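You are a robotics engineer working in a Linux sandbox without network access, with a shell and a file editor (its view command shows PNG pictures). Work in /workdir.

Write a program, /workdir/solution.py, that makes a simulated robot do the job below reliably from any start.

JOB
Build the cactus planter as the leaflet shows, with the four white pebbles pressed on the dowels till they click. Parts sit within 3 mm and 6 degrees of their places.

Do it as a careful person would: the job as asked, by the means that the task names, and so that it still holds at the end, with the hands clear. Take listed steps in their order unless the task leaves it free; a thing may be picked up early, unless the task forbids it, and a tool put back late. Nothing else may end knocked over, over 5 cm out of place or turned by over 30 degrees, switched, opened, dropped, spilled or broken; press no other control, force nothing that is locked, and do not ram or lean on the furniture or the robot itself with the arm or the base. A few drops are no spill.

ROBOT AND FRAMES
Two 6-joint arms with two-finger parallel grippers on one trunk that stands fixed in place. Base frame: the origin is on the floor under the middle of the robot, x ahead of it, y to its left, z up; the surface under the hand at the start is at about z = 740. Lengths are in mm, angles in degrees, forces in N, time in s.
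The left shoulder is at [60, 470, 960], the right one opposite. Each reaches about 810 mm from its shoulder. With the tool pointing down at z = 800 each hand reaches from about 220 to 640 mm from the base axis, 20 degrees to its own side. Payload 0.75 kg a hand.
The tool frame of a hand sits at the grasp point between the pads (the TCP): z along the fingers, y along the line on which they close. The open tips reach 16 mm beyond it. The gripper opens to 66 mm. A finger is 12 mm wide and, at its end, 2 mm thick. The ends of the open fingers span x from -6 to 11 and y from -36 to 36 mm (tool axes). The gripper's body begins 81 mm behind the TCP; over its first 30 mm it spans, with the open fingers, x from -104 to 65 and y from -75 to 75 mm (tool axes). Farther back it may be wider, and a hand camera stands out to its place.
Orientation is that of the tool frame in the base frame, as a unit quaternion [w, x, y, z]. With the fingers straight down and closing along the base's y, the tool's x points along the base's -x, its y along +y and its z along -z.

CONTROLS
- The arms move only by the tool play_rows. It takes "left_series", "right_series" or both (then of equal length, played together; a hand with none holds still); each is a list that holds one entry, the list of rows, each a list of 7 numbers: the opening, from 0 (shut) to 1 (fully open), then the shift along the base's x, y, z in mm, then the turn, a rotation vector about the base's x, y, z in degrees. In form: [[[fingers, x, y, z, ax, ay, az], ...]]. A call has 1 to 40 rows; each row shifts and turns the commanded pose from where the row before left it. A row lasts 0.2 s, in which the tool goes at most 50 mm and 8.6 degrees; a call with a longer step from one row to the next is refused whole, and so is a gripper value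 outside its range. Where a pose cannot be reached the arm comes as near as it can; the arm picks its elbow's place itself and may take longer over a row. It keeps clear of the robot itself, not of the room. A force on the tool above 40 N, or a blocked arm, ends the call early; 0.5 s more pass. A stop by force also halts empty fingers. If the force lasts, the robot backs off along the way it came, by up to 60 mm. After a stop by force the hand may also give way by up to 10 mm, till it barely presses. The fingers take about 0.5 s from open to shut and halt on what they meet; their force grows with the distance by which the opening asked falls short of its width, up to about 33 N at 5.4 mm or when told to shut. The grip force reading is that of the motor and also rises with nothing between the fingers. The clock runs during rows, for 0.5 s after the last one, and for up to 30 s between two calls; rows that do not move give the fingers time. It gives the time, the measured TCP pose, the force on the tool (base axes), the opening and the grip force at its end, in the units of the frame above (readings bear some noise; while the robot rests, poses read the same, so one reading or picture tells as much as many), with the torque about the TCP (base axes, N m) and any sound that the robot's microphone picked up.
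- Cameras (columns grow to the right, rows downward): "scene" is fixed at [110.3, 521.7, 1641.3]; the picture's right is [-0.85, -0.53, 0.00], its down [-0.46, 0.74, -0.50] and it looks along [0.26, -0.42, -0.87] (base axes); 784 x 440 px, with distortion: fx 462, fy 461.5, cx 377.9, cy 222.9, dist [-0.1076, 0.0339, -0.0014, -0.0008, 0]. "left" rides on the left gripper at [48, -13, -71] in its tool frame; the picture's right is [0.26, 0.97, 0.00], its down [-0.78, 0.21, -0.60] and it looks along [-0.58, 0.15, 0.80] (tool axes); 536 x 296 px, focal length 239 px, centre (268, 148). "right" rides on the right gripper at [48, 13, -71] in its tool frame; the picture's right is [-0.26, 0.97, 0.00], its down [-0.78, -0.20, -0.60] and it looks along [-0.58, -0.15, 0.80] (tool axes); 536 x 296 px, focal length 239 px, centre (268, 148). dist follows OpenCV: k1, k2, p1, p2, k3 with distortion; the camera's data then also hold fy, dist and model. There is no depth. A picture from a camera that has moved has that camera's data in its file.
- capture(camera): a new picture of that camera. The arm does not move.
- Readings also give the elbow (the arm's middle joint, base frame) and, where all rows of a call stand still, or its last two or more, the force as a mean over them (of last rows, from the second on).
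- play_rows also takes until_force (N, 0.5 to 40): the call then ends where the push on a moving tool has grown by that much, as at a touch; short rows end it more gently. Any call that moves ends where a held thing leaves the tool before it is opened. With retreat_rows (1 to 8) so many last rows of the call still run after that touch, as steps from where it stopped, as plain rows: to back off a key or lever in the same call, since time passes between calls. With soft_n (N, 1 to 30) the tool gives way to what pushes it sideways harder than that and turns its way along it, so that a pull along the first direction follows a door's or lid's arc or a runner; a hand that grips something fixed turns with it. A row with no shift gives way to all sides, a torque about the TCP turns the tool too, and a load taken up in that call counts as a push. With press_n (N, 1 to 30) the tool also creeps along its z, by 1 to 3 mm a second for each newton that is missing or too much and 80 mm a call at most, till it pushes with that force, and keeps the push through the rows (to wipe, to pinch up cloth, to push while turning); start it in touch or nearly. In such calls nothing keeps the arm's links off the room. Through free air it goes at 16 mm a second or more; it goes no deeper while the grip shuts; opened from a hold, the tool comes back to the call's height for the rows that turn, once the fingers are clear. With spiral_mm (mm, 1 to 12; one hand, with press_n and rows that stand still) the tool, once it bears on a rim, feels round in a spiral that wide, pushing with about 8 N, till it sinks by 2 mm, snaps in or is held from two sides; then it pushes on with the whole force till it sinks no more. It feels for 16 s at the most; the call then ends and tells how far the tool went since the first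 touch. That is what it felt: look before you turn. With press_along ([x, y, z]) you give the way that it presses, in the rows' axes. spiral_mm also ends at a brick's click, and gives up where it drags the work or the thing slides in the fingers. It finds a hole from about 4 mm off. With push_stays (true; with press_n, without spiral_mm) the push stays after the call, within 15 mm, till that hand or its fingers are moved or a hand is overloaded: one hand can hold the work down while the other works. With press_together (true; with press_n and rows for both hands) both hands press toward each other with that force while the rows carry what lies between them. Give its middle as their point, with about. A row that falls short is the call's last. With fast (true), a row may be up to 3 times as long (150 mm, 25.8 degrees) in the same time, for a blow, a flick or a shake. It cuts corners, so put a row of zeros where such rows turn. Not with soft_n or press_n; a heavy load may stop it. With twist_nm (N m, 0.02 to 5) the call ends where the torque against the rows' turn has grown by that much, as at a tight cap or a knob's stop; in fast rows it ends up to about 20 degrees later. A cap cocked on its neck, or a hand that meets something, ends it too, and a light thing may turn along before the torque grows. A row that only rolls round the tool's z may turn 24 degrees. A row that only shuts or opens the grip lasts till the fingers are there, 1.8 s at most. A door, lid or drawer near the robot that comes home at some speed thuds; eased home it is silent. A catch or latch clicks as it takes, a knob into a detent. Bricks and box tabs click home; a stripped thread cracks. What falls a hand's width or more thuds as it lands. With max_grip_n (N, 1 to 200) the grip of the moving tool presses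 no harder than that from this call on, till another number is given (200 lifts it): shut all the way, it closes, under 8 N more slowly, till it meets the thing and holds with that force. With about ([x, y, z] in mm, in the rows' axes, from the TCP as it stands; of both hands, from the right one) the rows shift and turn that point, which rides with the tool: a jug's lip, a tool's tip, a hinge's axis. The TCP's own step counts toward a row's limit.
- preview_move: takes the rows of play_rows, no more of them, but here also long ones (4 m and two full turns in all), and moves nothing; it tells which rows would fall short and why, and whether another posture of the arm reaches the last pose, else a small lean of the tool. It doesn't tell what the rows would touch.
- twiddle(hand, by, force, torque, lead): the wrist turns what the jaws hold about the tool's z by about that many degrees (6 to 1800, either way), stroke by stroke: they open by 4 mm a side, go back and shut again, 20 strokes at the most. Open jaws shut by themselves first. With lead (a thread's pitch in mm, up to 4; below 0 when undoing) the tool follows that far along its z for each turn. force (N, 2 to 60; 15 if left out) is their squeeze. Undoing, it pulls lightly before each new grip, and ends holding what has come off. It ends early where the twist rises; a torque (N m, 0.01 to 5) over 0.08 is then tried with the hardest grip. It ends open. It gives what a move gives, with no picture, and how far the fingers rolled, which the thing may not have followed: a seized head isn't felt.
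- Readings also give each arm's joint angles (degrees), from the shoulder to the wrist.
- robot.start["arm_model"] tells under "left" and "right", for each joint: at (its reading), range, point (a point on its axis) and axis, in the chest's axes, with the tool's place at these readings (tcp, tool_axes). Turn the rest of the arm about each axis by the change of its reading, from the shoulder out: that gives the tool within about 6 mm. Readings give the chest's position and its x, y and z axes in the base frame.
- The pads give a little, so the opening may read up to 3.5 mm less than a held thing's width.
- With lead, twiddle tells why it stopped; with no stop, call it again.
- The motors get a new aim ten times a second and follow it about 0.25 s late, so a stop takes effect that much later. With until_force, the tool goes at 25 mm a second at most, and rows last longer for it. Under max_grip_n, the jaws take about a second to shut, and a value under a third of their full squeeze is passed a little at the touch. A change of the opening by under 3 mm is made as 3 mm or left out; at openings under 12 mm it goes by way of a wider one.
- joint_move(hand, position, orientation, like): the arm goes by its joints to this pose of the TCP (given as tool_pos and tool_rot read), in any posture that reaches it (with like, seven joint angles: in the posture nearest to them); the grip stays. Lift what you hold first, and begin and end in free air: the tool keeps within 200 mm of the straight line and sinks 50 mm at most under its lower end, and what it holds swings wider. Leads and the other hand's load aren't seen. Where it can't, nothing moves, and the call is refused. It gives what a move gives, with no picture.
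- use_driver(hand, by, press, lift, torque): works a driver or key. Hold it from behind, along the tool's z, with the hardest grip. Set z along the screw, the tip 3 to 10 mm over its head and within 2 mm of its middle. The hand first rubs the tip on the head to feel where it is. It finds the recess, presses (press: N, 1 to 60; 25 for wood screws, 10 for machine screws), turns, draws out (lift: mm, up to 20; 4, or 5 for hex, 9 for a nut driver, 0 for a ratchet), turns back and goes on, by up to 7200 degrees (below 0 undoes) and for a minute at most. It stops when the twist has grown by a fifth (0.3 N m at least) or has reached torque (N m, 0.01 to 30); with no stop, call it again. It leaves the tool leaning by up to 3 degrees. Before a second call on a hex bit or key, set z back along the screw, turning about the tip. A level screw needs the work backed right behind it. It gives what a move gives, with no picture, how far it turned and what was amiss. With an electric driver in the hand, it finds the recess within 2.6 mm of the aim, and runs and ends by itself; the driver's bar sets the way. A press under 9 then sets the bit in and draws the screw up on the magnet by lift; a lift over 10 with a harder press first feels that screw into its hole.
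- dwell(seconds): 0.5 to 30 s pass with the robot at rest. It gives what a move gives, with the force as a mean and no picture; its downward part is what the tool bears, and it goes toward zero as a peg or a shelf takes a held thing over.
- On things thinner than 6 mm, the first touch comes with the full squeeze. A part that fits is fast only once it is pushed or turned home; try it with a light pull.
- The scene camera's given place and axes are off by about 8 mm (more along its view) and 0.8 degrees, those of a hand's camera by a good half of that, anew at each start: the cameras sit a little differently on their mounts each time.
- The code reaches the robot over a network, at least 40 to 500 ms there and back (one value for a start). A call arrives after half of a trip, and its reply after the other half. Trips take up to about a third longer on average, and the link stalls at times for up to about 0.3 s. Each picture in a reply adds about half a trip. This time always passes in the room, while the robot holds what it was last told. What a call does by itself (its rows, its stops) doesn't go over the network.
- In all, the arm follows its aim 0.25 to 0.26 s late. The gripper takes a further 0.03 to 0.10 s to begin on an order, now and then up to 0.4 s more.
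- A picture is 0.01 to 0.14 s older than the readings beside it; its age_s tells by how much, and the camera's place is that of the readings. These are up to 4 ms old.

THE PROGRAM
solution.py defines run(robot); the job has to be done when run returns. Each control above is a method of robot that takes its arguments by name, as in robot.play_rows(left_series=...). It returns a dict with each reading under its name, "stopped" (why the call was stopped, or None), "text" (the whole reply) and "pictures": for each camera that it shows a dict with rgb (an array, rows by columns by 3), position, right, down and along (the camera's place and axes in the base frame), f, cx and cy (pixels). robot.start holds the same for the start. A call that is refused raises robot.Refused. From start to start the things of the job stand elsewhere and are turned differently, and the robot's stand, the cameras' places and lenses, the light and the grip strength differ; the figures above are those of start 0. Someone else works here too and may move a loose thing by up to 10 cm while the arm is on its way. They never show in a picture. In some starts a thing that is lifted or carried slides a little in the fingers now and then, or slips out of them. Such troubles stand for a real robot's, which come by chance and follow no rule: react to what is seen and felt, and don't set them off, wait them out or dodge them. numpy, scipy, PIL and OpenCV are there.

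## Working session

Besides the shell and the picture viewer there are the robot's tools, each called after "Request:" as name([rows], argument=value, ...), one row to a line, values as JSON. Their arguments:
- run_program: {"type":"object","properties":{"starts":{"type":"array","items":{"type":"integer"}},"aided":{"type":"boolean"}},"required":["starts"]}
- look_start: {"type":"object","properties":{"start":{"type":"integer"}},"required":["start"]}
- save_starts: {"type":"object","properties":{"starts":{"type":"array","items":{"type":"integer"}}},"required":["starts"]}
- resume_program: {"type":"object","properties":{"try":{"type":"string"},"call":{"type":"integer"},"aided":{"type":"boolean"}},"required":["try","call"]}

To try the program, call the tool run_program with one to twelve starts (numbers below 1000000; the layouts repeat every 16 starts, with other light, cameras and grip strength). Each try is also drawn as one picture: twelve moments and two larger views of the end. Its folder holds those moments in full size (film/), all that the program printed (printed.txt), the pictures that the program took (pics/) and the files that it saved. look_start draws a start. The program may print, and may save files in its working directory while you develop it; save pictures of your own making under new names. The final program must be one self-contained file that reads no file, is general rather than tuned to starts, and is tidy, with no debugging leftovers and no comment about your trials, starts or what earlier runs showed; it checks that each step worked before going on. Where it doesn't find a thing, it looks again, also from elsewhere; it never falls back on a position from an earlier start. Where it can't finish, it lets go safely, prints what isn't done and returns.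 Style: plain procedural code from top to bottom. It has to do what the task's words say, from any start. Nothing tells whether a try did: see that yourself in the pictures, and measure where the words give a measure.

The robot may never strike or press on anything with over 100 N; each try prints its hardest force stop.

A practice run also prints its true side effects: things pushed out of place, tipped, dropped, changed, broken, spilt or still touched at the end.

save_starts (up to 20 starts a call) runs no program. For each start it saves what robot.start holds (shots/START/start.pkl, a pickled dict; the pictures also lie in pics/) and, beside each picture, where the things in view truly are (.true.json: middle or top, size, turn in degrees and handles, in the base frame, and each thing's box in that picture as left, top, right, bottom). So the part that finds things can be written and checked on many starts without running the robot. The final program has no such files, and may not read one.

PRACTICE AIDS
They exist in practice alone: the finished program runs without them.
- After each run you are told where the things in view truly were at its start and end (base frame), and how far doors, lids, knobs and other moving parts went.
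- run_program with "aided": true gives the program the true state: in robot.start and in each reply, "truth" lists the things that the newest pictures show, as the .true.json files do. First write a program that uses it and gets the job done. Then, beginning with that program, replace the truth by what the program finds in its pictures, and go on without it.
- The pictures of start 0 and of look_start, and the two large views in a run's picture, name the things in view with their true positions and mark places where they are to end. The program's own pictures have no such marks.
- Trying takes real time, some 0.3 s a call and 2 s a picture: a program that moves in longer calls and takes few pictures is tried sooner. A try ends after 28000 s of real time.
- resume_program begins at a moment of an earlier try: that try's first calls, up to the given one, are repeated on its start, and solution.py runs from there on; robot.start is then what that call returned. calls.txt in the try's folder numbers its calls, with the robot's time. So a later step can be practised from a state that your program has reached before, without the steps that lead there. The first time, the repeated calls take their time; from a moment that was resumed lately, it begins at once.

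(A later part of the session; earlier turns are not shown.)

View /workdir/v/a.png

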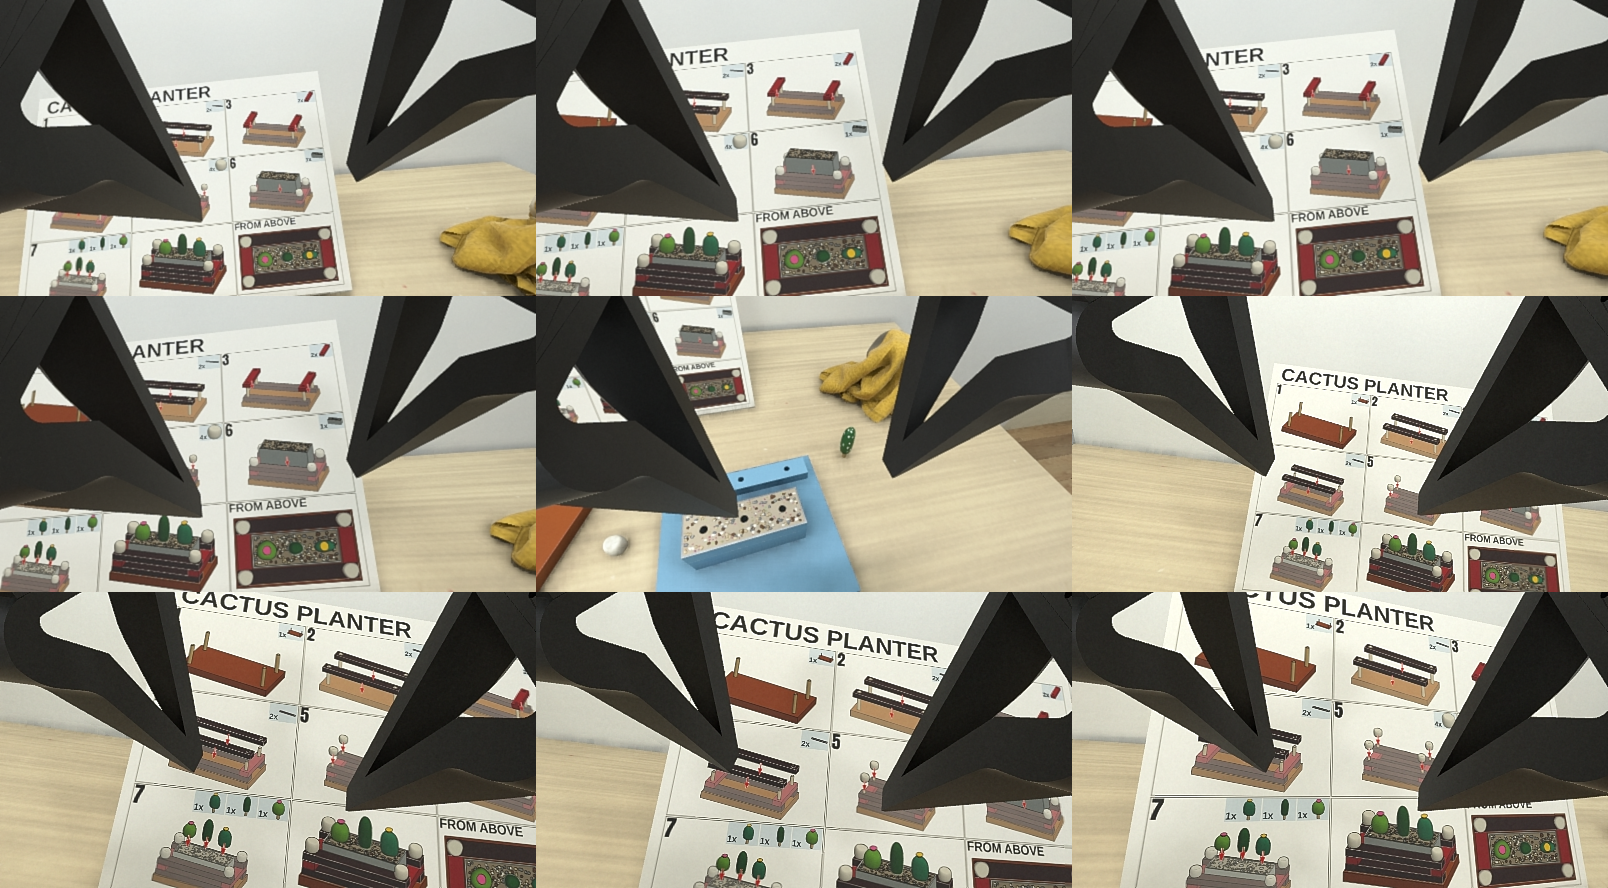

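View /workdir/runs/003_start3/film.png

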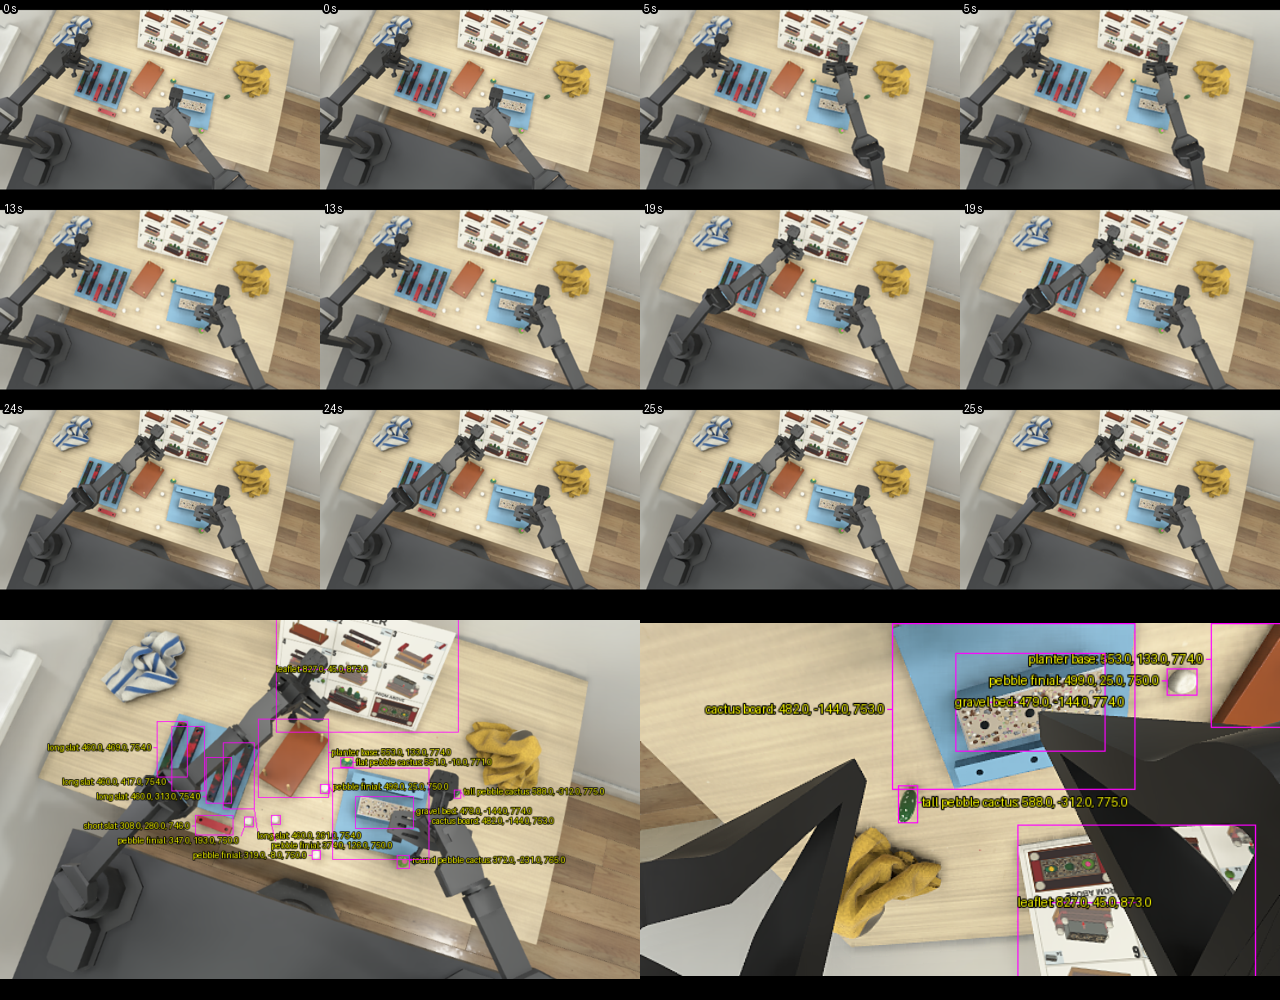

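```bash
cd /workdir; python3 -c "
import cv2,numpy as np
a=cv2.imread('runs/003_start3/pics/021_left.png')[::-1,::-1]
b=cv2.imread('runs/003_start3/pics/009_right.png')[::-1,::-1]
z=lambda i:cv2.resize(i,None,fx=4,fy=4,interpolation=cv2.INTER_CUBIC)
cv2.imwrite('v/a.png',np.vstack([z(a[190:296,80:470]),z(b[40:296,0:390])]))
ims=[cv2.imread(f'shots/{s}/pics/000_scene.png') for s in range(4,16)]
ims=[cv2.resize(i,None,fx=.75,fy=.75,interpolation=cv2.INTER_AREA) for i in ims]
cv2.imwrite('v/b.png',np.vstack([np.hstack(ims[i:i+3]) for i in (0,3,6,9)]))
"
```

```text
(no output)
```

View /workdir/v/a.png

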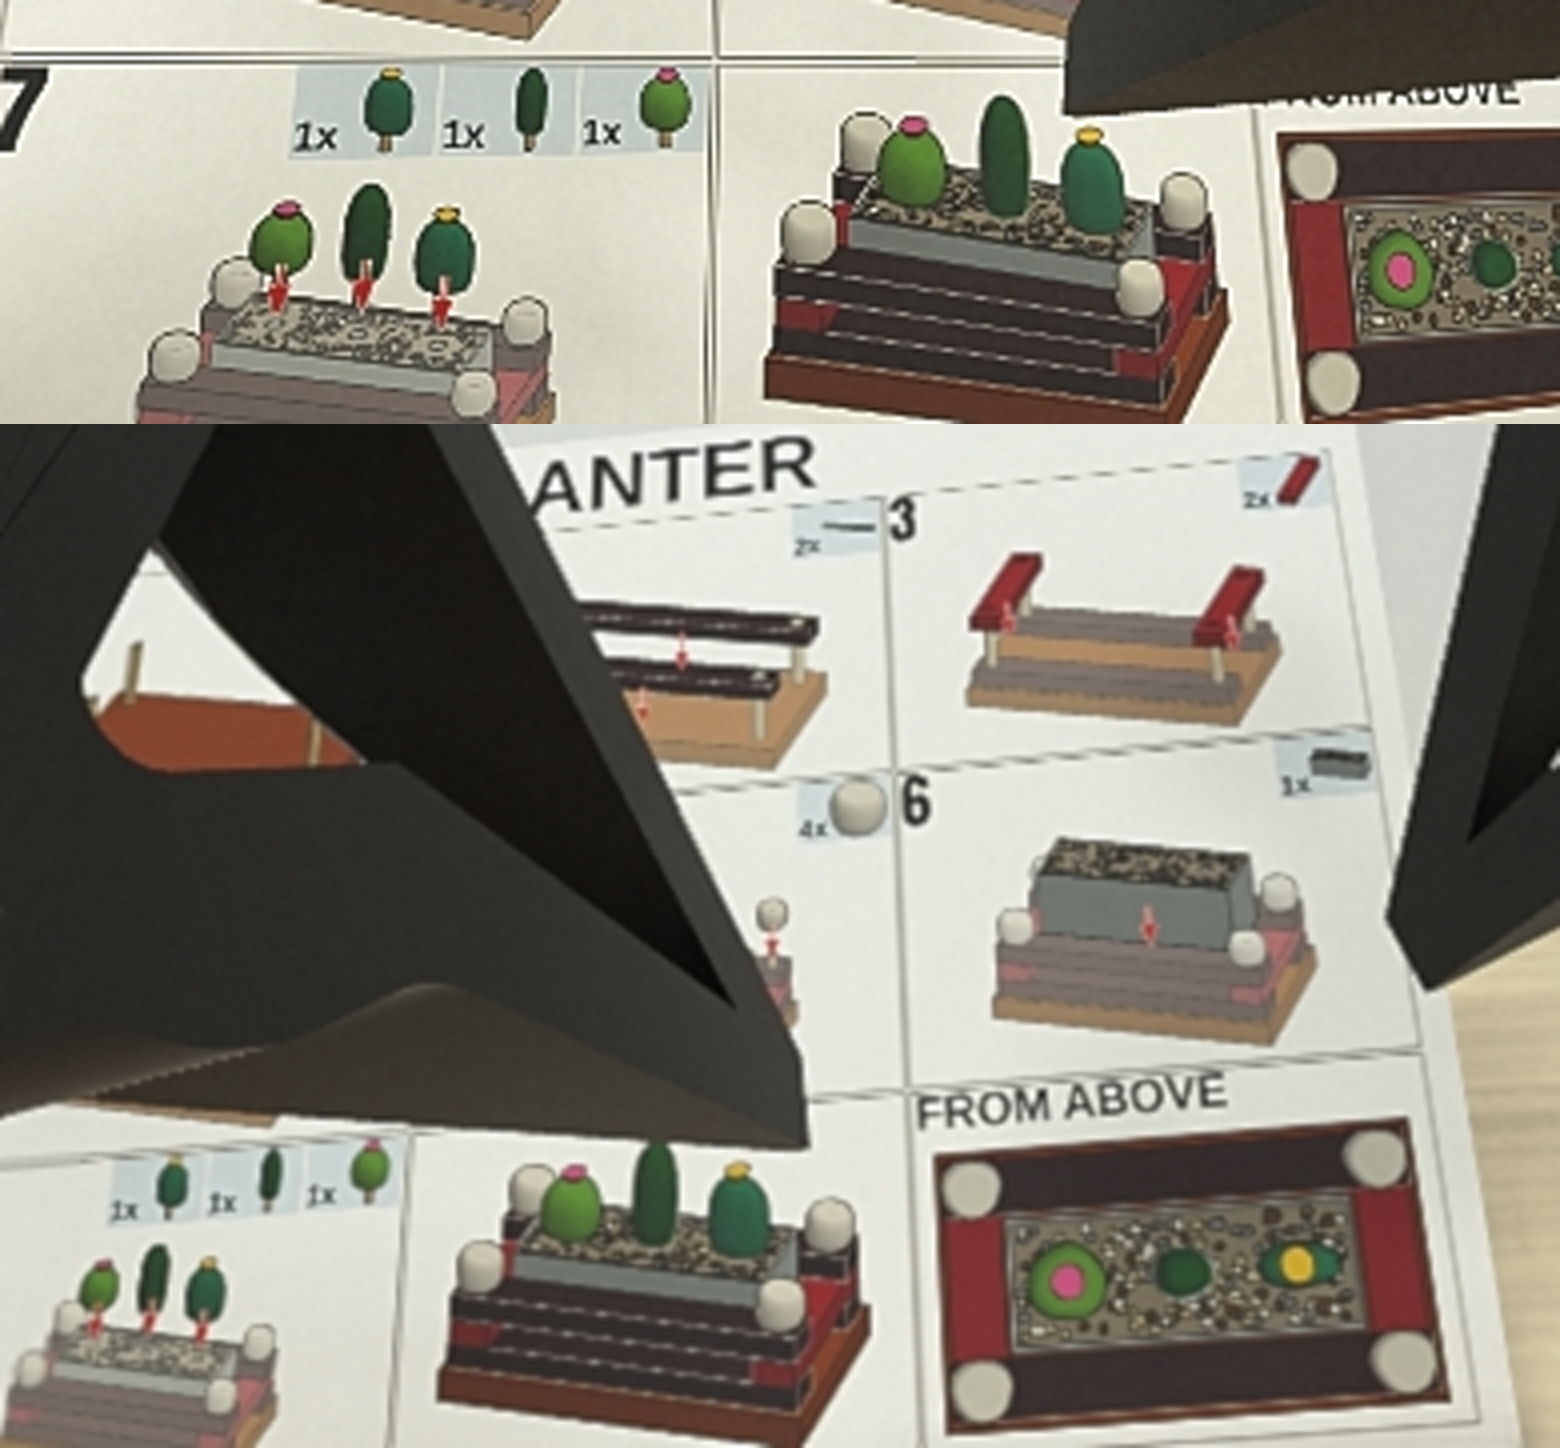

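View /workdir/v/b.png

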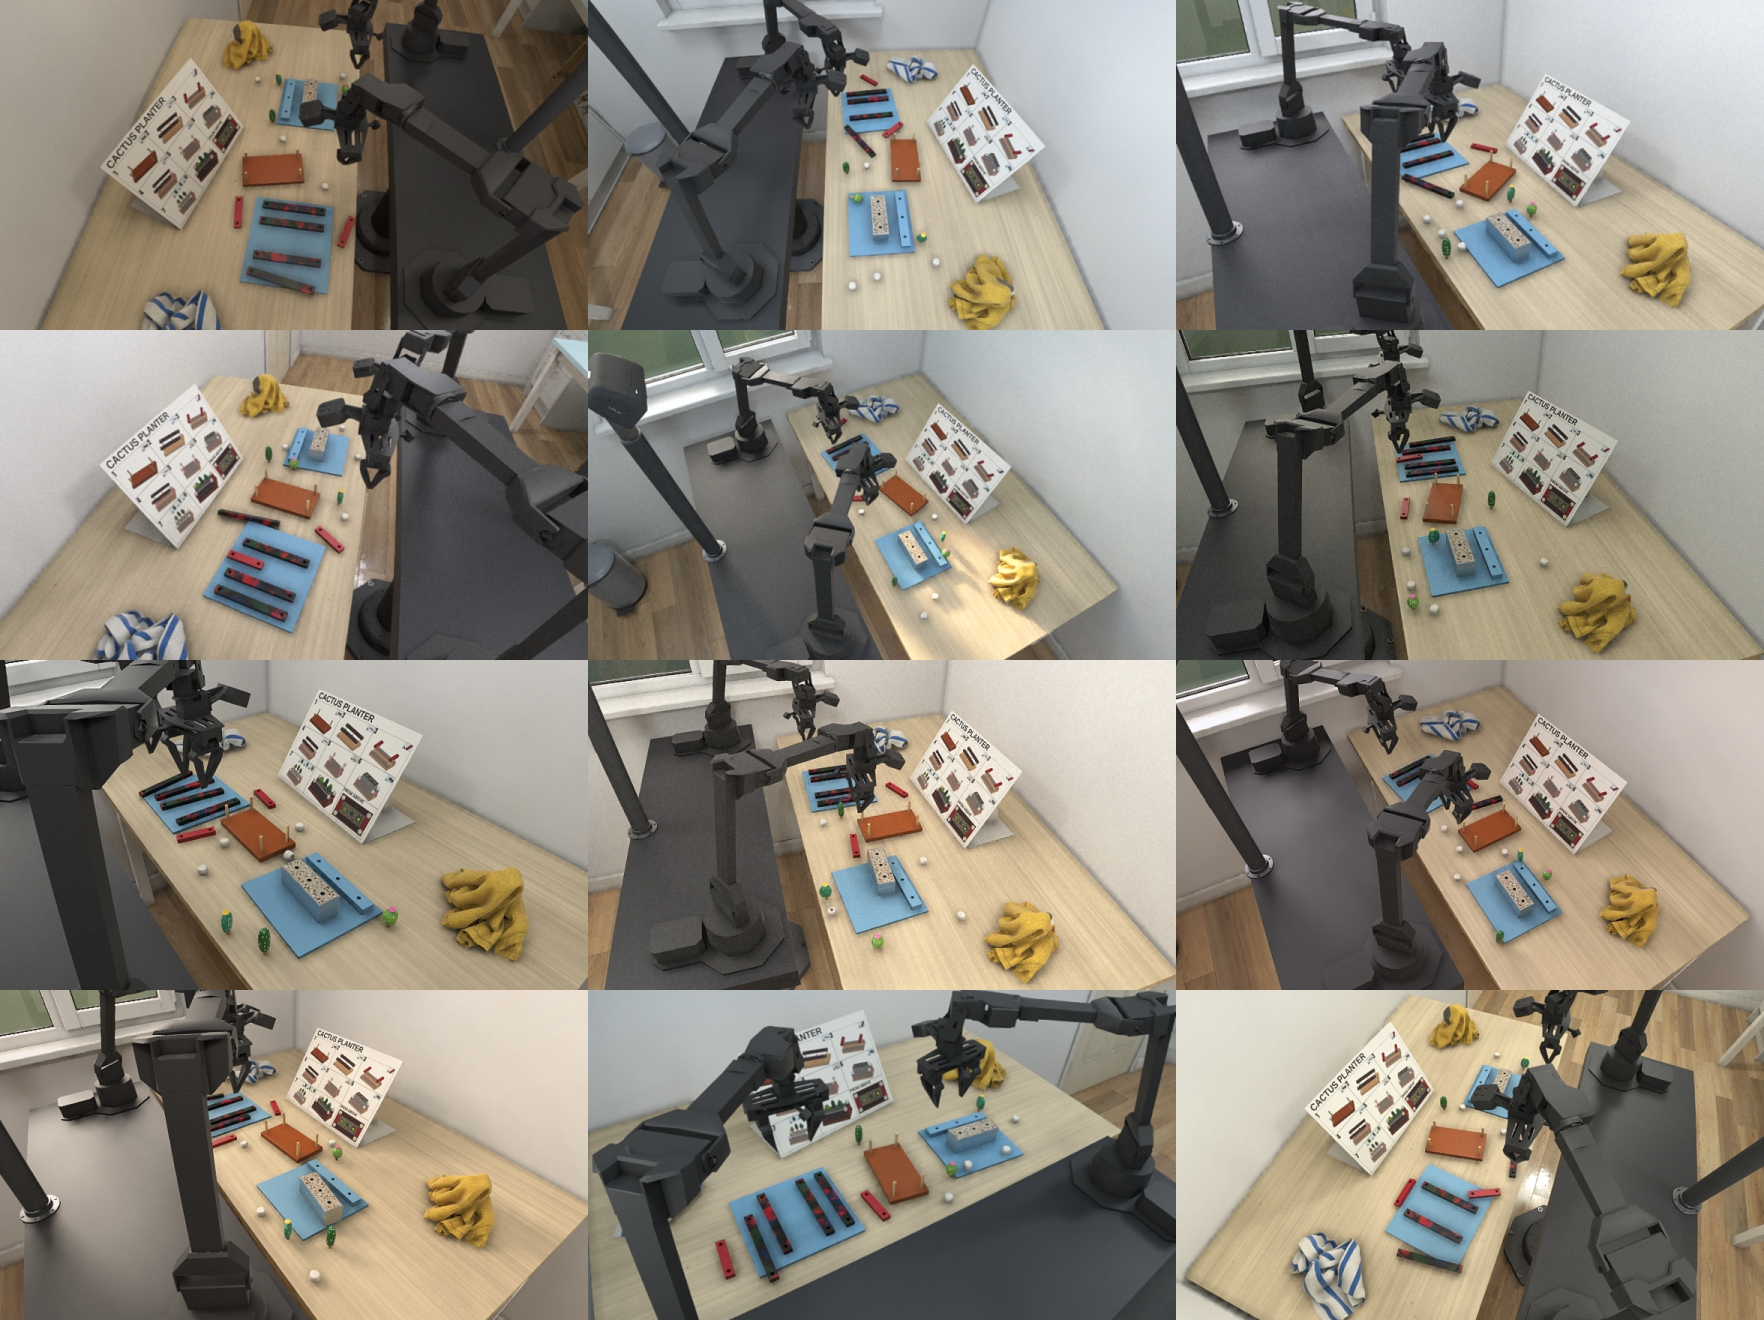

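```bash
cd /workdir
cat > devlog.py <<'E'
import pickle, time
class Log:
    """dev wrapper: records every call and reply"""
    def __init__(s, robot):
        s.robot=robot; s.start=robot.start; s.Refused=robot.Refused
        s.f=open('log.pkl','wb'); s.n=0; s.t0=time.time(); s.put('start',{},robot.start)
    def put(s,name,kw,r):
        r=dict(r); r['pictures']={c:dict(p) for c,p in r.get('pictures',{}).items()}
        pickle.dump((name,kw,r,time.time()-s.t0),s.f); s.f.flush()
    def __getattr__(s,name):
        def call(**kw):
            s.n+=1
            r=getattr(s.robot,name)(**kw); s.put(name,kw,r); return r
        return call
def load(path):
    out=[]
    with open(path,'rb') as f:
        while True:
            try: out.append(pickle.load(f))
            except EOFError: return out
E
cat > solution.py <<'E'
import numpy as np, cv2, os, sys
sys.path.insert(0,'/workdir')
import devlog
from scipy.spatial.transform import Rotation as Rot
def rot(q): return Rot.from_quat([q[1],q[2],q[3],q[0]])
def run(robot):
    robot=devlog.Log(robot)
    r=robot.start
    h='right'
    def play(rows):
        nonlocal r
        r=robot.play_rows(**{h+'_series':[[[1.0]+[float(x) for x in w] for w in rows]]})
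    def go(p,R):
        p0=np.array(r[h+'_tool_pos']); R0=rot(r[h+'_tool_rot'])
        d=np.array(p)-p0; w=np.degrees((R*R0.inv()).as_rotvec())
        n=int(max(np.linalg.norm(d)/30,np.linalg.norm(w)/6))+1
        play([[*(d/n),*(w/n)]]*n)
    D=Rot.from_quat([0,1,0,0])
    go([420,-100,880],D)
    Z=[0]*6
    for i in range(4): play([Z])
    for ax in range(3):
        for sg,n in [(1,8),(-1,12),(1,4)]:
            for i in range(n):
                w=[0]*6; w[ax]=sg*1.5; play([w])
    for ax in range(3):
        for sg in (1,-1,-1,1):
            w=[0]*6; w[ax]=sg*10; play([w]*3); play([Z])
    for ax in range(3,6):
        for sg,n in [(1,4),(-1,8),(1,4)]:
            for i in range(n):
                w=[0]*6; w[ax]=sg*1; play([w])
E
```

```text
(no output)
```

Request:
run_program(starts=[3,4])

```text
start 3: the program ran to its end; ended at 173 s after 149 calls; force stops 0; side effects: none; picture: runs/004_start3/film.png
truly, at the start (base frame, mm): planter base middle [553.0, 133.0, 774.0], turned 166.0 degrees; long slat middle [460.0, 261.0, 754.0], turned 0.0 degrees; long slat middle [460.0, 313.0, 754.0], turned 0.0 degrees; long slat middle [460.0, 417.0, 754.0], turned 0.0 degrees; long slat middle [460.0, 469.0, 754.0], turned 0.0 degrees; short slat middle [396.0, 365.0, 754.0], turned 0.0 degrees; short slat middle [308.0, 280.0, 746.0], turned 88.0 degrees; gravel bed middle [479.0, -144.0, 774.0], turned -85.0 degrees; round pebble cactus middle [372.0, -231.0, 765.0], turned -140.0 degrees; tall pebble cactus middle [588.0, -312.0, 775.0], turned -55.0 degrees; flat pebble cactus middle [581.0, -10.0, 771.0], turned -79.0 degrees; pebble finial middle [374.0, 126.0, 750.0], turned -24.0 degrees; pebble finial middle [499.0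, 25.0, 750.0], turned 33.0 degrees; pebble finial middle [347.0, 193.0, 750.0], turned -152.0 degrees; pebble finial middle [319.0, -8.0, 750.0], turned -165.0 degrees; slat board middle [460.0, 365.0, 744.0], turned -90.0 degrees
truly, at the end (base frame, mm): planter base middle [553.0, 133.0, 774.0], turned 166.0 degrees; long slat middle [460.0, 261.0, 754.0], turned 0.0 degrees; long slat middle [460.0, 313.0, 754.0], turned 0.0 degrees; long slat middle [460.0, 417.0, 754.0], turned 0.0 degrees; long slat middle [460.0, 469.0, 754.0], turned 0.0 degrees; short slat middle [396.0, 365.0, 754.0], turned 0.0 degrees; short slat middle [308.0, 280.0, 746.0], turned 88.0 degrees; gravel bed middle [479.0, -144.0, 774.0], turned -85.0 degrees; round pebble cactus middle [372.0, -231.0, 765.0], turned -140.0 degrees; tall pebble cactus middle [588.0, -312.0, 775.0], turned -55.0 degrees; flat pebble cactus middle [581.0, -10.0, 771.0], turned -79.0 degrees; pebble finial middle [374.0, 126.0, 750.0], turned -24.0 degrees; pebble finial middle [499.0, 25.0, 750.0], turned 33.0 degrees; pebble finial middle [347.0, 193.0, 750.0], turned -152.0 degrees; pebble finial middle [319.0, -8.0, 750.0], turned -165.0 degrees; cactus board middle [482.0, -144.0, 753.0], turned -85.0 degrees

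start 4: the program ran to its end; ended at 152 s after 149 calls; force stops 0; side effects: none; picture: runs/004_start4/film.png
truly, at the start (base frame, mm): planter base middle [545.0, 134.0, 774.0], turned -168.0 degrees; long slat middle [460.0, 261.0, 754.0], turned 0.0 degrees; long slat middle [460.0, 313.0, 754.0], turned 0.0 degrees; long slat middle [460.0, 417.0, 754.0], turned 0.0 degrees; long slat middle [469.0, 479.0, 754.0], turned -9.0 degrees; short slat middle [298.0, 310.0, 746.0], turned 72.0 degrees; short slat middle [625.0, 294.0, 746.0], turned -81.0 degrees; gravel bed middle [457.0, -175.0, 774.0], turned -90.0 degrees; round pebble cactus middle [328.0, -245.0, 765.0], turned -47.0 degrees; tall pebble cactus middle [578.0, -67.0, 775.0], turned 162.0 degrees; flat pebble cactus middle [586.0, -258.0, 771.0], turned -47.0 degrees; pebble finial middle [373.0, 172.0, 750.0], turned -10.0 degrees; pebble finial middle [339.0, -333.0, 750.0], turned 130.0 degrees; pebble finial middle [530.0, 8.0, 750.0], turned -27.0 degrees; pebble finial middle [669.0, -263.0, 750.0], turned -91.0 degrees; cactus board middle [460.0, -175.0, 753.0], turned -90.0 degrees
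truly, at the end (base frame, mm): planter base middle [545.0, 134.0, 774.0], turned -168.0 degrees; long slat middle [460.0, 261.0, 754.0], turned 0.0 degrees; long slat middle [460.0, 313.0, 754.0], turned 0.0 degrees; long slat middle [460.0, 417.0, 754.0], turned 0.0 degrees; long slat middle [469.0, 479.0, 754.0], turned -9.0 degrees; short slat middle [298.0, 310.0, 746.0], turned 72.0 degrees; short slat middle [625.0, 294.0, 746.0], turned -81.0 degrees; gravel bed middle [457.0, -175.0, 774.0], turned -90.0 degrees; round pebble cactus middle [328.0, -245.0, 765.0], turned -47.0 degrees; tall pebble cactus middle [578.0, -67.0, 775.0], turned 162.0 degrees; flat pebble cactus middle [586.0, -258.0, 771.0], turned -47.0 degrees; pebble finial middle [373.0, 172.0, 750.0], turned -10.0 degrees; pebble finial middle [530.0, 8.0, 750.0], turned -27.0 degrees; pebble finial middle [669.0, -263.0, 750.0], turned -91.0 degrees; cactus board middle [460.0, -175.0, 753.0], turned -90.0 degrees; slat board middle [460.0, 365.0, 744.0], turned -90.0 degrees
```

```bash
ls /workdir/runs
```

```text
002_start1
003_start3
004_start3
004_start4
```

```bash
cd /workdir; stat -c '%y %n' runs/004_*/solution.py runs/004_*/log.pkl runs/004_*/film.png; python3 - <<'E'
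import devlog,numpy as np
np.set_printoptions(precision=1,suppress=True,linewidth=200)
L=devlog.load('runs/004_start3/log.pkl')
print(L[-1][3], L[1][2]['text'])
cmd=np.array(L[0][2]['right_tool_pos'])
for i,(n,kw,r,t) in enumerate(L[1:90]):
    rows=np.array(kw['right_series'][0]); d=rows[:,1:4].sum(0); cmd=cmd+d
    print(i,d,cmd,np.array(r['right_tool_pos']),r['right_joint angles'],r['right_ft_force'])
E
```

```text
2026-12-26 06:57:40.327555945 +0000 runs/004_start3/solution.py
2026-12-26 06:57:41.234883204 +0000 runs/004_start4/solution.py
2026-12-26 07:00:21.373793424 +0000 runs/004_start3/log.pkl
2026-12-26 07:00:04.624479941 +0000 runs/004_start4/log.pkl
1970-01-01 00:00:00.000000000 +0000 runs/004_start3/film.png
1970-01-01 00:00:00.000000000 +0000 runs/004_start4/film.png
160.01897931098938 time: 1.8
left_tool_pos: [442.8, 395.0, 977.3]
left_tool_rot: [-0.01, 0.0, 1.0, 0.003]
left_ft_force: [-0.4, 0.2, -0.8]
left_ft_torque: [-0.02, -0.04, -0.01]
left_gripper_width: 66.1
left_gripper_force: 0.1
left_joint angles: [11.1, 8.5, 0.0, 95.2, -0.1, 77.5, 11.1]
left_elbow: [161.1, 450.0, 1248.2]
right_tool_pos: [419.2, -99.6, 889.3]
right_tool_rot: [0.003, 0.002, 1.0, 0.005]
right_ft_force: [0.8, 1.7, 3.1]
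right_ft_torque: [0.0, 0.02, -0.06]
right_gripper_width: 66.1
right_gripper_force: 0.2
right_joint angles: [45.8, 36.0, 0.0, 69.3, 0.3, 74.1, 45.9]
right_elbow: [215.8, -309.1, 1168.0]
right joints allow a turn about the tool's z of: [130.0, -220.0]
chest position: [0.1, 0.1, 960.0]
chest axes: [[1.0, 0.0, 0.0], [0.0, 1.0, 0.0], [0.0, 0.0, 1.0]]
0 [ 72.3 -51.6 -99.7] [ 420. -100.  880.] [419.2 -99.6 889.3] [45.8, 36.0, 0.0, 69.3, 0.3, 74.1, 45.9] [0.8, 1.7, 3.1]
1 [0. 0. 0.] [ 420. -100.  880.] [418.9 -99.8 888.4] [45.8, 36.0, 0.0, 69.5, 0.3, 74.0, 45.8] [0.9, 1.6, 1.9]
2 [0. 0. 0.] [ 420. -100.  880.] [418.8 -99.9 888.1] [45.8, 36.0, 0.0, 69.5, 0.3, 74.0, 45.8] [1.5, 1.2, 2.9]
3 [0. 0. 0.] [ 420. -100.  880.] [418.8 -99.9 887.8] [45.8, 36.0, 0.0, 69.5, 0.3, 73.9, 45.7] [1.9, 0.9, 1.4]
4 [0. 0. 0.] [ 420. -100.  880.] [ 418.7 -100.   887.6] [45.8, 36.0, 0.0, 69.6, 0.3, 73.9, 45.7] [-0.1, 1.4, 2.4]
5 [1.5 0.  0. ] [ 421.5 -100.   880. ] [ 418.3 -100.6  884.6] [45.8, 36.3, 0.0, 69.6, 0.3, 74.0, 45.6] [-5.3, -4.7, -1.0]
6 [1.5 0.  0. ] [ 423. -100.  880.] [ 418.1 -100.5  883.8] [45.8, 36.4, 0.0, 69.5, 0.3, 74.0, 45.5] [-4.4, -4.2, 0.5]
7 [1.5 0.  0. ] [ 424.5 -100.   880. ] [ 418.9 -100.8  882.7] [45.7, 36.6, 0.0, 69.4, 0.3, 74.1, 45.5] [-8.0, -5.1, 0.4]
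8 [1.5 0.  0. ] [ 426. -100.  880.] [ 420.7 -100.8  881.9] [45.6, 36.9, 0.0, 69.0, 0.3, 74.1, 45.3] [-6.6, -6.7, 0.7]
9 [1.5 0.  0. ] [ 427.5 -100.   880. ] [ 422.4 -100.7  882.2] [45.4, 37.2, 0.0, 68.5, 0.3, 74.3, 45.2] [-7.3, -7.7, -0.4]
10 [1.5 0.  0. ] [ 429. -100.  880.] [ 424.3 -100.6  881.9] [45.3, 37.5, 0.0, 68.0, 0.3, 74.6, 45.1] [-6.7, -6.3, -0.7]
11 [1.5 0.  0. ] [ 430.5 -100.   880. ] [ 425.2 -100.9  881.9] [45.2, 37.6, 0.0, 67.8, 0.3, 74.7, 44.9] [-6.6, -6.4, -1.1]
12 [1.5 0.  0. ] [ 432. -100.  880.] [ 426.9 -101.2  882.1] [45.1, 37.9, 0.0, 67.3, 0.3, 75.0, 44.8] [-6.8, -6.5, -1.4]
13 [-1.5  0.   0. ] [ 430.5 -100.   880. ] [ 427.2 -101.   882.1] [45.0, 37.9, 0.0, 67.3, 0.3, 74.9, 44.8] [-2.5, -1.7, 0.7]
14 [-1.5  0.   0. ] [ 429. -100.  880.] [ 427.3 -100.9  882.1] [45.0, 37.9, 0.0, 67.2, 0.3, 74.9, 44.8] [-1.1, -1.2, -0.3]
15 [-1.5  0.   0. ] [ 427.5 -100.   880. ] [ 427.8 -100.6  882.1] [45.0, 37.9, 0.0, 67.2, 0.3, 74.7, 44.8] [1.7, 1.1, 0.6]
16 [-1.5  0.   0. ] [ 426. -100.  880.] [ 427.1 -101.1  879.9] [45.0, 37.9, 0.0, 67.6, 0.3, 74.5, 44.8] [4.0, 4.0, 1.5]
17 [-1.5  0.   0. ] [ 424.5 -100.   880. ] [ 426.1 -102.2  878.1] [45.0, 37.9, 0.0, 68.0, 0.3, 74.3, 44.8] [5.7, 4.8, -0.1]
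18 [-1.5  0.   0. ] [ 423. -100.  880.] [ 424.6 -102.6  875.8] [45.1, 37.9, 0.0, 68.5, 0.3, 74.1, 44.9] [6.5, 5.7, -0.6]
19 [-1.5  0.   0. ] [ 421.5 -100.   880. ] [ 422.6 -103.1  874. ] [45.2, 37.9, 0.0, 69.0, 0.3, 73.9, 45.0] [6.9, 5.9, 0.4]
20 [-1.5  0.   0. ] [ 420. -100.  880.] [ 420.5 -103.5  872.8] [45.4, 37.7, 0.0, 69.5, 0.3, 73.7, 45.2] [6.5, 6.8, -0.7]
21 [-1.5  0.   0. ] [ 418.5 -100.   880. ] [ 419.3 -102.7  872.8] [45.5, 37.6, 0.0, 69.6, 0.3, 73.6, 45.3] [6.9, 7.7, -0.6]
22 [-1.5  0.   0. ] [ 417. -100.  880.] [ 418.3 -102.7  873.2] [45.6, 37.4, 0.0, 69.9, 0.3, 73.5, 45.4] [6.6, 7.1, -1.2]
23 [-1.5  0.   0. ] [ 415.5 -100.   880. ] [ 416.8 -102.9  874.1] [45.7, 37.1, 0.0, 70.4, 0.3, 73.3, 45.5] [7.5, 6.7, -0.3]
24 [-1.5  0.   0. ] [ 414. -100.  880.] [ 415.3 -102.9  874.8] [45.8, 36.7, 0.0, 70.8, 0.3, 73.2, 45.6] [6.7, 6.7, -1.6]
25 [1.5 0.  0. ] [ 415.5 -100.   880. ] [ 415.1 -103.   874.9] [45.8, 36.7, 0.0, 70.8, 0.3, 73.2, 45.6] [2.8, 2.7, -1.3]
26 [1.5 0.  0. ] [ 417. -100.  880.] [ 415.1 -102.9  875.1] [45.9, 36.7, 0.0, 70.8, 0.3, 73.2, 45.6] [2.2, 1.1, -1.9]
27 [1.5 0.  0. ] [ 418.5 -100.   880. ] [ 414.4 -103.6  875. ] [45.9, 36.7, 0.0, 70.8, 0.3, 73.5, 45.6] [-2.2, -2.7, -2.4]
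28 [1.5 0.  0. ] [ 420. -100.  880.] [ 415.4 -102.4  877.3] [45.9, 36.7, 0.0, 70.4, 0.3, 73.7, 45.6] [-3.2, -4.3, -2.0]
29 [0.  1.5 0. ] [420.  -98.5 880. ] [ 415.7 -102.1  878.5] [45.9, 36.7, 0.0, 70.1, 0.3, 73.8, 45.6] [-3.8, -4.3, -1.6]
30 [0.  1.5 0. ] [420. -97. 880.] [ 416.9 -101.   880.2] [45.9, 36.7, 0.0, 69.8, 0.3, 73.9, 45.6] [-4.8, -4.7, -0.8]
31 [0.  1.5 0. ] [420.  -95.5 880. ] [418.1 -99.6 882.7] [45.9, 36.7, 0.0, 69.3, 0.3, 74.1, 45.6] [-6.7, -7.0, 0.2]
32 [0.  1.5 0. ] [420. -94. 880.] [418.8 -98.9 882.9] [45.9, 36.9, 0.0, 69.0, 0.3, 74.2, 45.6] [-5.7, -6.6, -0.7]
33 [0.  1.5 0. ] [420.  -92.5 880. ] [419.2 -97.5 882.7] [45.9, 37.2, 0.0, 68.4, 0.3, 74.4, 45.7] [-6.9, -7.7, -0.6]
34 [0.  1.5 0. ] [420. -91. 880.] [418.6 -95.9 881.6] [46.1, 37.4, 0.0, 68.2, 0.3, 74.5, 45.9] [-6.2, -6.4, -0.2]
35 [0.  1.5 0. ] [420.  -89.5 880. ] [418.1 -94.4 881.4] [46.3, 37.5, 0.0, 68.0, 0.3, 74.6, 46.0] [-5.8, -7.3, -0.2]
36 [0.  1.5 0. ] [420. -88. 880.] [418.6 -93.3 882.2] [46.3, 37.8, 0.0, 67.4, 0.3, 74.9, 46.1] [-6.4, -7.8, -0.7]
37 [ 0.  -1.5  0. ] [420.  -89.5 880. ] [418.7 -93.1 882.2] [46.3, 37.8, 0.0, 67.3, 0.3, 74.9, 46.1] [-3.4, -4.1, 1.2]
38 [ 0.  -1.5  0. ] [420. -91. 880.] [419.  -92.9 882.3] [46.3, 37.8, 0.0, 67.3, 0.3, 74.8, 46.1] [-0.5, -0.9, 0.9]
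39 [ 0.  -1.5  0. ] [420.  -92.5 880. ] [418.7 -92.9 880.7] [46.3, 37.8, 0.0, 67.6, 0.3, 74.5, 46.1] [3.2, 4.2, 0.6]
40 [ 0.  -1.5  0. ] [420. -94. 880.] [418.2 -93.7 879.6] [46.3, 37.8, 0.0, 67.8, 0.3, 74.4, 46.1] [4.3, 4.5, 1.0]
41 [ 0.  -1.5  0. ] [420.  -95.5 880. ] [417.7 -94.7 877.8] [46.3, 37.8, 0.0, 68.2, 0.3, 74.3, 46.0] [4.5, 5.1, 0.0]
42 [ 0.  -1.5  0. ] [420. -97. 880.] [416.8 -96.5 875. ] [46.2, 37.8, 0.0, 68.8, 0.3, 73.9, 46.0] [6.1, 7.2, -1.3]
43 [ 0.  -1.5  0. ] [420.  -98.5 880. ] [416.7 -97.4 874.1] [46.2, 37.8, 0.0, 69.0, 0.3, 73.9, 45.9] [5.8, 7.4, -1.4]
44 [ 0.  -1.5  0. ] [ 420. -100.  880.] [416.3 -99.2 873. ] [46.0, 37.6, 0.0, 69.5, 0.3, 73.7, 45.7] [7.7, 7.8, -1.4]
45 [ 0.  -1.5  0. ] [ 420.  -101.5  880. ] [ 416.9 -101.8  873.8] [45.8, 37.3, 0.0, 70.1, 0.3, 73.5, 45.6] [6.5, 7.6, -0.2]
46 [ 0.  -1.5  0. ] [ 420. -103.  880.] [ 417.8 -103.   874.3] [45.6, 37.1, 0.0, 70.2, 0.3, 73.4, 45.4] [7.2, 7.4, -1.8]
47 [ 0.  -1.5  0. ] [ 420.  -104.5  880. ] [ 416.7 -103.7  873.6] [45.6, 37.0, 0.0, 70.6, 0.3, 73.2, 45.4] [7.5, 7.9, -1.6]
48 [ 0.  -1.5  0. ] [ 420. -106.  880.] [ 416.9 -105.7  874.5] [45.5, 36.6, 0.0, 71.0, 0.3, 73.1, 45.3] [7.1, 7.3, -1.4]
49 [0.  1.5 0. ] [ 420.  -104.5  880. ] [ 417.5 -106.2  874.5] [45.4, 36.6, 0.0, 71.1, 0.3, 73.0, 45.2] [5.1, 4.5, -0.3]
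50 [0.  1.5 0. ] [ 420. -103.  880.] [ 417.3 -106.4  874.7] [45.4, 36.6, 0.0, 71.1, 0.3, 73.1, 45.2] [0.7, 1.3, -1.7]
51 [0.  1.5 0. ] [ 420.  -101.5  880. ] [ 417.2 -106.4  875.8] [45.4, 36.6, 0.0, 70.9, 0.3, 73.4, 45.2] [-3.2, -2.9, -1.3]
52 [0.  1.5 0. ] [ 420. -100.  880.] [ 417.4 -106.2  876.2] [45.4, 36.6, 0.0, 70.9, 0.3, 73.4, 45.2] [-3.4, -3.0, -2.2]
53 [0.  0.  1.5] [ 420.  -100.   881.5] [ 417.7 -105.7  877.8] [45.4, 36.6, 0.0, 70.5, 0.3, 73.7, 45.2] [-3.1, -4.0, -2.4]
54 [0.  0.  1.5] [ 420. -100.  883.] [ 418.1 -105.3  879.1] [45.4, 36.5, 0.0, 70.3, 0.3, 73.9, 45.2] [-2.5, -4.7, -2.6]
55 [0.  0.  1.5] [ 420.  -100.   884.5] [ 418.  -105.4  879.5] [45.4, 36.5, 0.0, 70.2, 0.3, 74.1, 45.2] [-2.8, -3.3, -1.6]
56 [0.  0.  1.5] [ 420. -100.  886.] [ 418.3 -105.2  881.5] [45.4, 36.5, 0.0, 69.8, 0.3, 74.5, 45.2] [-3.0, -3.8, -2.0]
57 [0.  0.  1.5] [ 420.  -100.   887.5] [ 418.1 -105.3  881.8] [45.4, 36.5, 0.0, 69.8, 0.3, 74.6, 45.2] [-2.4, -2.7, -2.1]
58 [0.  0.  1.5] [ 420. -100.  889.] [ 417.6 -105.3  882.3] [45.5, 36.5, 0.0, 69.7, 0.3, 74.8, 45.2] [-1.7, -2.6, -2.3]
59 [0.  0.  1.5] [ 420.  -100.   890.5] [ 417.9 -105.2  883.6] [45.5, 36.5, 0.0, 69.5, 0.3, 75.2, 45.2] [-2.5, -2.7, -2.1]
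60 [0.  0.  1.5] [ 420. -100.  892.] [ 417.6 -105.1  885. ] [45.5, 36.5, 0.0, 69.2, 0.3, 75.5, 45.2] [-1.5, -1.7, -3.3]
61 [ 0.   0.  -1.5] [ 420.  -100.   890.5] [ 417.9 -104.8  885.4] [45.5, 36.5, 0.0, 69.2, 0.3, 75.5, 45.2] [-1.7, -1.9, -2.2]
62 [ 0.   0.  -1.5] [ 420. -100.  889.] [ 418.7 -104.   885.5] [45.5, 36.5, 0.0, 69.1, 0.3, 75.2, 45.2] [0.1, -0.1, -1.4]
63 [ 0.   0.  -1.5] [ 420.  -100.   887.5] [ 419.1 -103.6  885.7] [45.5, 36.5, 0.0, 69.1, 0.3, 75.0, 45.2] [1.1, -1.0, -0.3]
64 [ 0.   0.  -1.5] [ 420. -100.  886.] [ 420.2 -102.4  885.8] [45.5, 36.4, 0.0, 69.1, 0.3, 74.6, 45.2] [3.3, 3.5, 0.0]
65 [ 0.   0.  -1.5] [ 420.  -100.   884.5] [ 420.6 -101.9  885.7] [45.5, 36.4, 0.0, 69.1, 0.3, 74.4, 45.2] [1.7, 1.3, 1.8]
66 [ 0.   0.  -1.5] [ 420. -100.  883.] [ 420.7 -101.4  885.4] [45.5, 36.4, 0.0, 69.2, 0.3, 74.2, 45.2] [3.7, 2.2, 0.9]
67 [ 0.   0.  -1.5] [ 420.  -100.   881.5] [ 420.9 -101.1  885.3] [45.5, 36.4, 0.0, 69.2, 0.3, 74.1, 45.2] [2.9, 3.1, 0.8]
68 [ 0.   0.  -1.5] [ 420. -100.  880.] [ 420.5 -101.4  883.3] [45.5, 36.4, 0.0, 69.6, 0.3, 73.7, 45.2] [2.0, 3.5, 0.6]
69 [ 0.   0.  -1.5] [ 420.  -100.   878.5] [ 420.5 -101.3  883.1] [45.5, 36.4, 0.0, 69.6, 0.3, 73.6, 45.2] [0.7, 1.2, 0.9]
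70 [ 0.   0.  -1.5] [ 420. -100.  877.] [ 421.3 -100.8  883. ] [45.5, 36.5, 0.0, 69.6, 0.3, 73.3, 45.2] [1.1, 0.6, 1.8]
71 [ 0.   0.  -1.5] [ 420.  -100.   875.5] [ 421.4 -100.9  882.1] [45.5, 36.5, 0.0, 69.8, 0.3, 73.1, 45.2] [0.9, 1.5, 2.1]
72 [ 0.   0.  -1.5] [ 420. -100.  874.] [ 420.8 -101.1  879.8] [45.5, 36.5, 0.0, 70.2, 0.3, 72.7, 45.2] [3.2, 1.2, 1.2]
73 [0.  0.  1.5] [ 420.  -100.   875.5] [ 420.4 -101.5  879.5] [45.5, 36.5, 0.0, 70.2, 0.3, 72.8, 45.2] [-0.1, 0.3, 0.8]
74 [0.  0.  1.5] [ 420. -100.  877.] [ 419.6 -102.4  879.6] [45.5, 36.5, 0.0, 70.2, 0.3, 73.1, 45.2] [0.0, -0.9, 0.4]
75 [0.  0.  1.5] [ 420.  -100.   878.5] [ 419.4 -102.5  879.6] [45.5, 36.5, 0.0, 70.2, 0.3, 73.2, 45.2] [0.3, 0.5, 0.9]
76 [0.  0.  1.5] [ 420. -100.  880.] [ 418.5 -103.3  879.5] [45.5, 36.5, 0.0, 70.2, 0.3, 73.5, 45.3] [-2.7, -3.7, -0.5]
77 [30.  0.  0.] [ 450. -100.  880.] [ 444.5 -102.7  881.4] [43.6, 40.4, 0.0, 62.8, 0.3, 76.9, 43.4] [-7.7, -6.2, -0.2]
78 [0. 0. 0.] [ 450. -100.  880.] [ 444.7 -102.6  881.5] [43.6, 40.5, 0.0, 62.7, 0.3, 76.9, 43.4] [-8.0, -7.0, -0.3]
79 [-30.   0.   0.] [ 420. -100.  880.] [ 419.2 -101.9  873.1] [45.6, 37.6, 0.0, 69.5, 0.3, 73.7, 45.3] [7.8, 7.3, -0.7]
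80 [0. 0. 0.] [ 420. -100.  880.] [ 418.9 -102.1  872.9] [45.6, 37.6, 0.0, 69.6, 0.3, 73.6, 45.3] [6.9, 7.1, -0.9]
81 [-30.   0.   0.] [ 390. -100.  880.] [ 389.7 -101.6  874.3] [48.1, 33.5, 0.0, 76.7, 0.3, 70.5, 47.7] [5.7, 5.7, -1.2]
82 [0. 0. 0.] [ 390. -100.  880.] [ 389.5 -101.8  874.2] [48.1, 33.4, 0.0, 76.8, 0.3, 70.5, 47.7] [5.8, 5.4, -1.6]
83 [30.  0.  0.] [ 420. -100.  880.] [ 415.3 -101.9  881.1] [45.9, 36.0, 0.0, 70.7, 0.3, 73.3, 45.7] [-5.0, -7.0, 0.2]
84 [0. 0. 0.] [ 420. -100.  880.] [ 415.7 -101.7  881.3] [45.9, 36.1, 0.0, 70.6, 0.3, 73.4, 45.7] [-7.0, -5.9, 0.6]
85 [ 0. 30.  0.] [420. -70. 880.] [418.4 -73.5 881.6] [47.8, 41.1, 0.0, 61.5, 0.3, 77.5, 47.5] [-6.0, -7.7, 0.0]
86 [0. 0. 0.] [420. -70. 880.] [418.6 -73.3 881.6] [47.8, 41.2, 0.0, 61.4, 0.3, 77.5, 47.6] [-6.1, -8.5, -0.4]
87 [  0. -30.   0.] [ 420. -100.  880.] [417.6 -99.2 872.9] [46.0, 37.8, 0.0, 69.2, 0.3, 73.7, 45.8] [6.6, 7.4, -0.8]
88 [0. 0. 0.] [ 420. -100.  880.] [417.3 -99.7 872.6] [45.9, 37.7, 0.0, 69.4, 0.3, 73.7, 45.7] [5.2, 5.9, -1.1]
```

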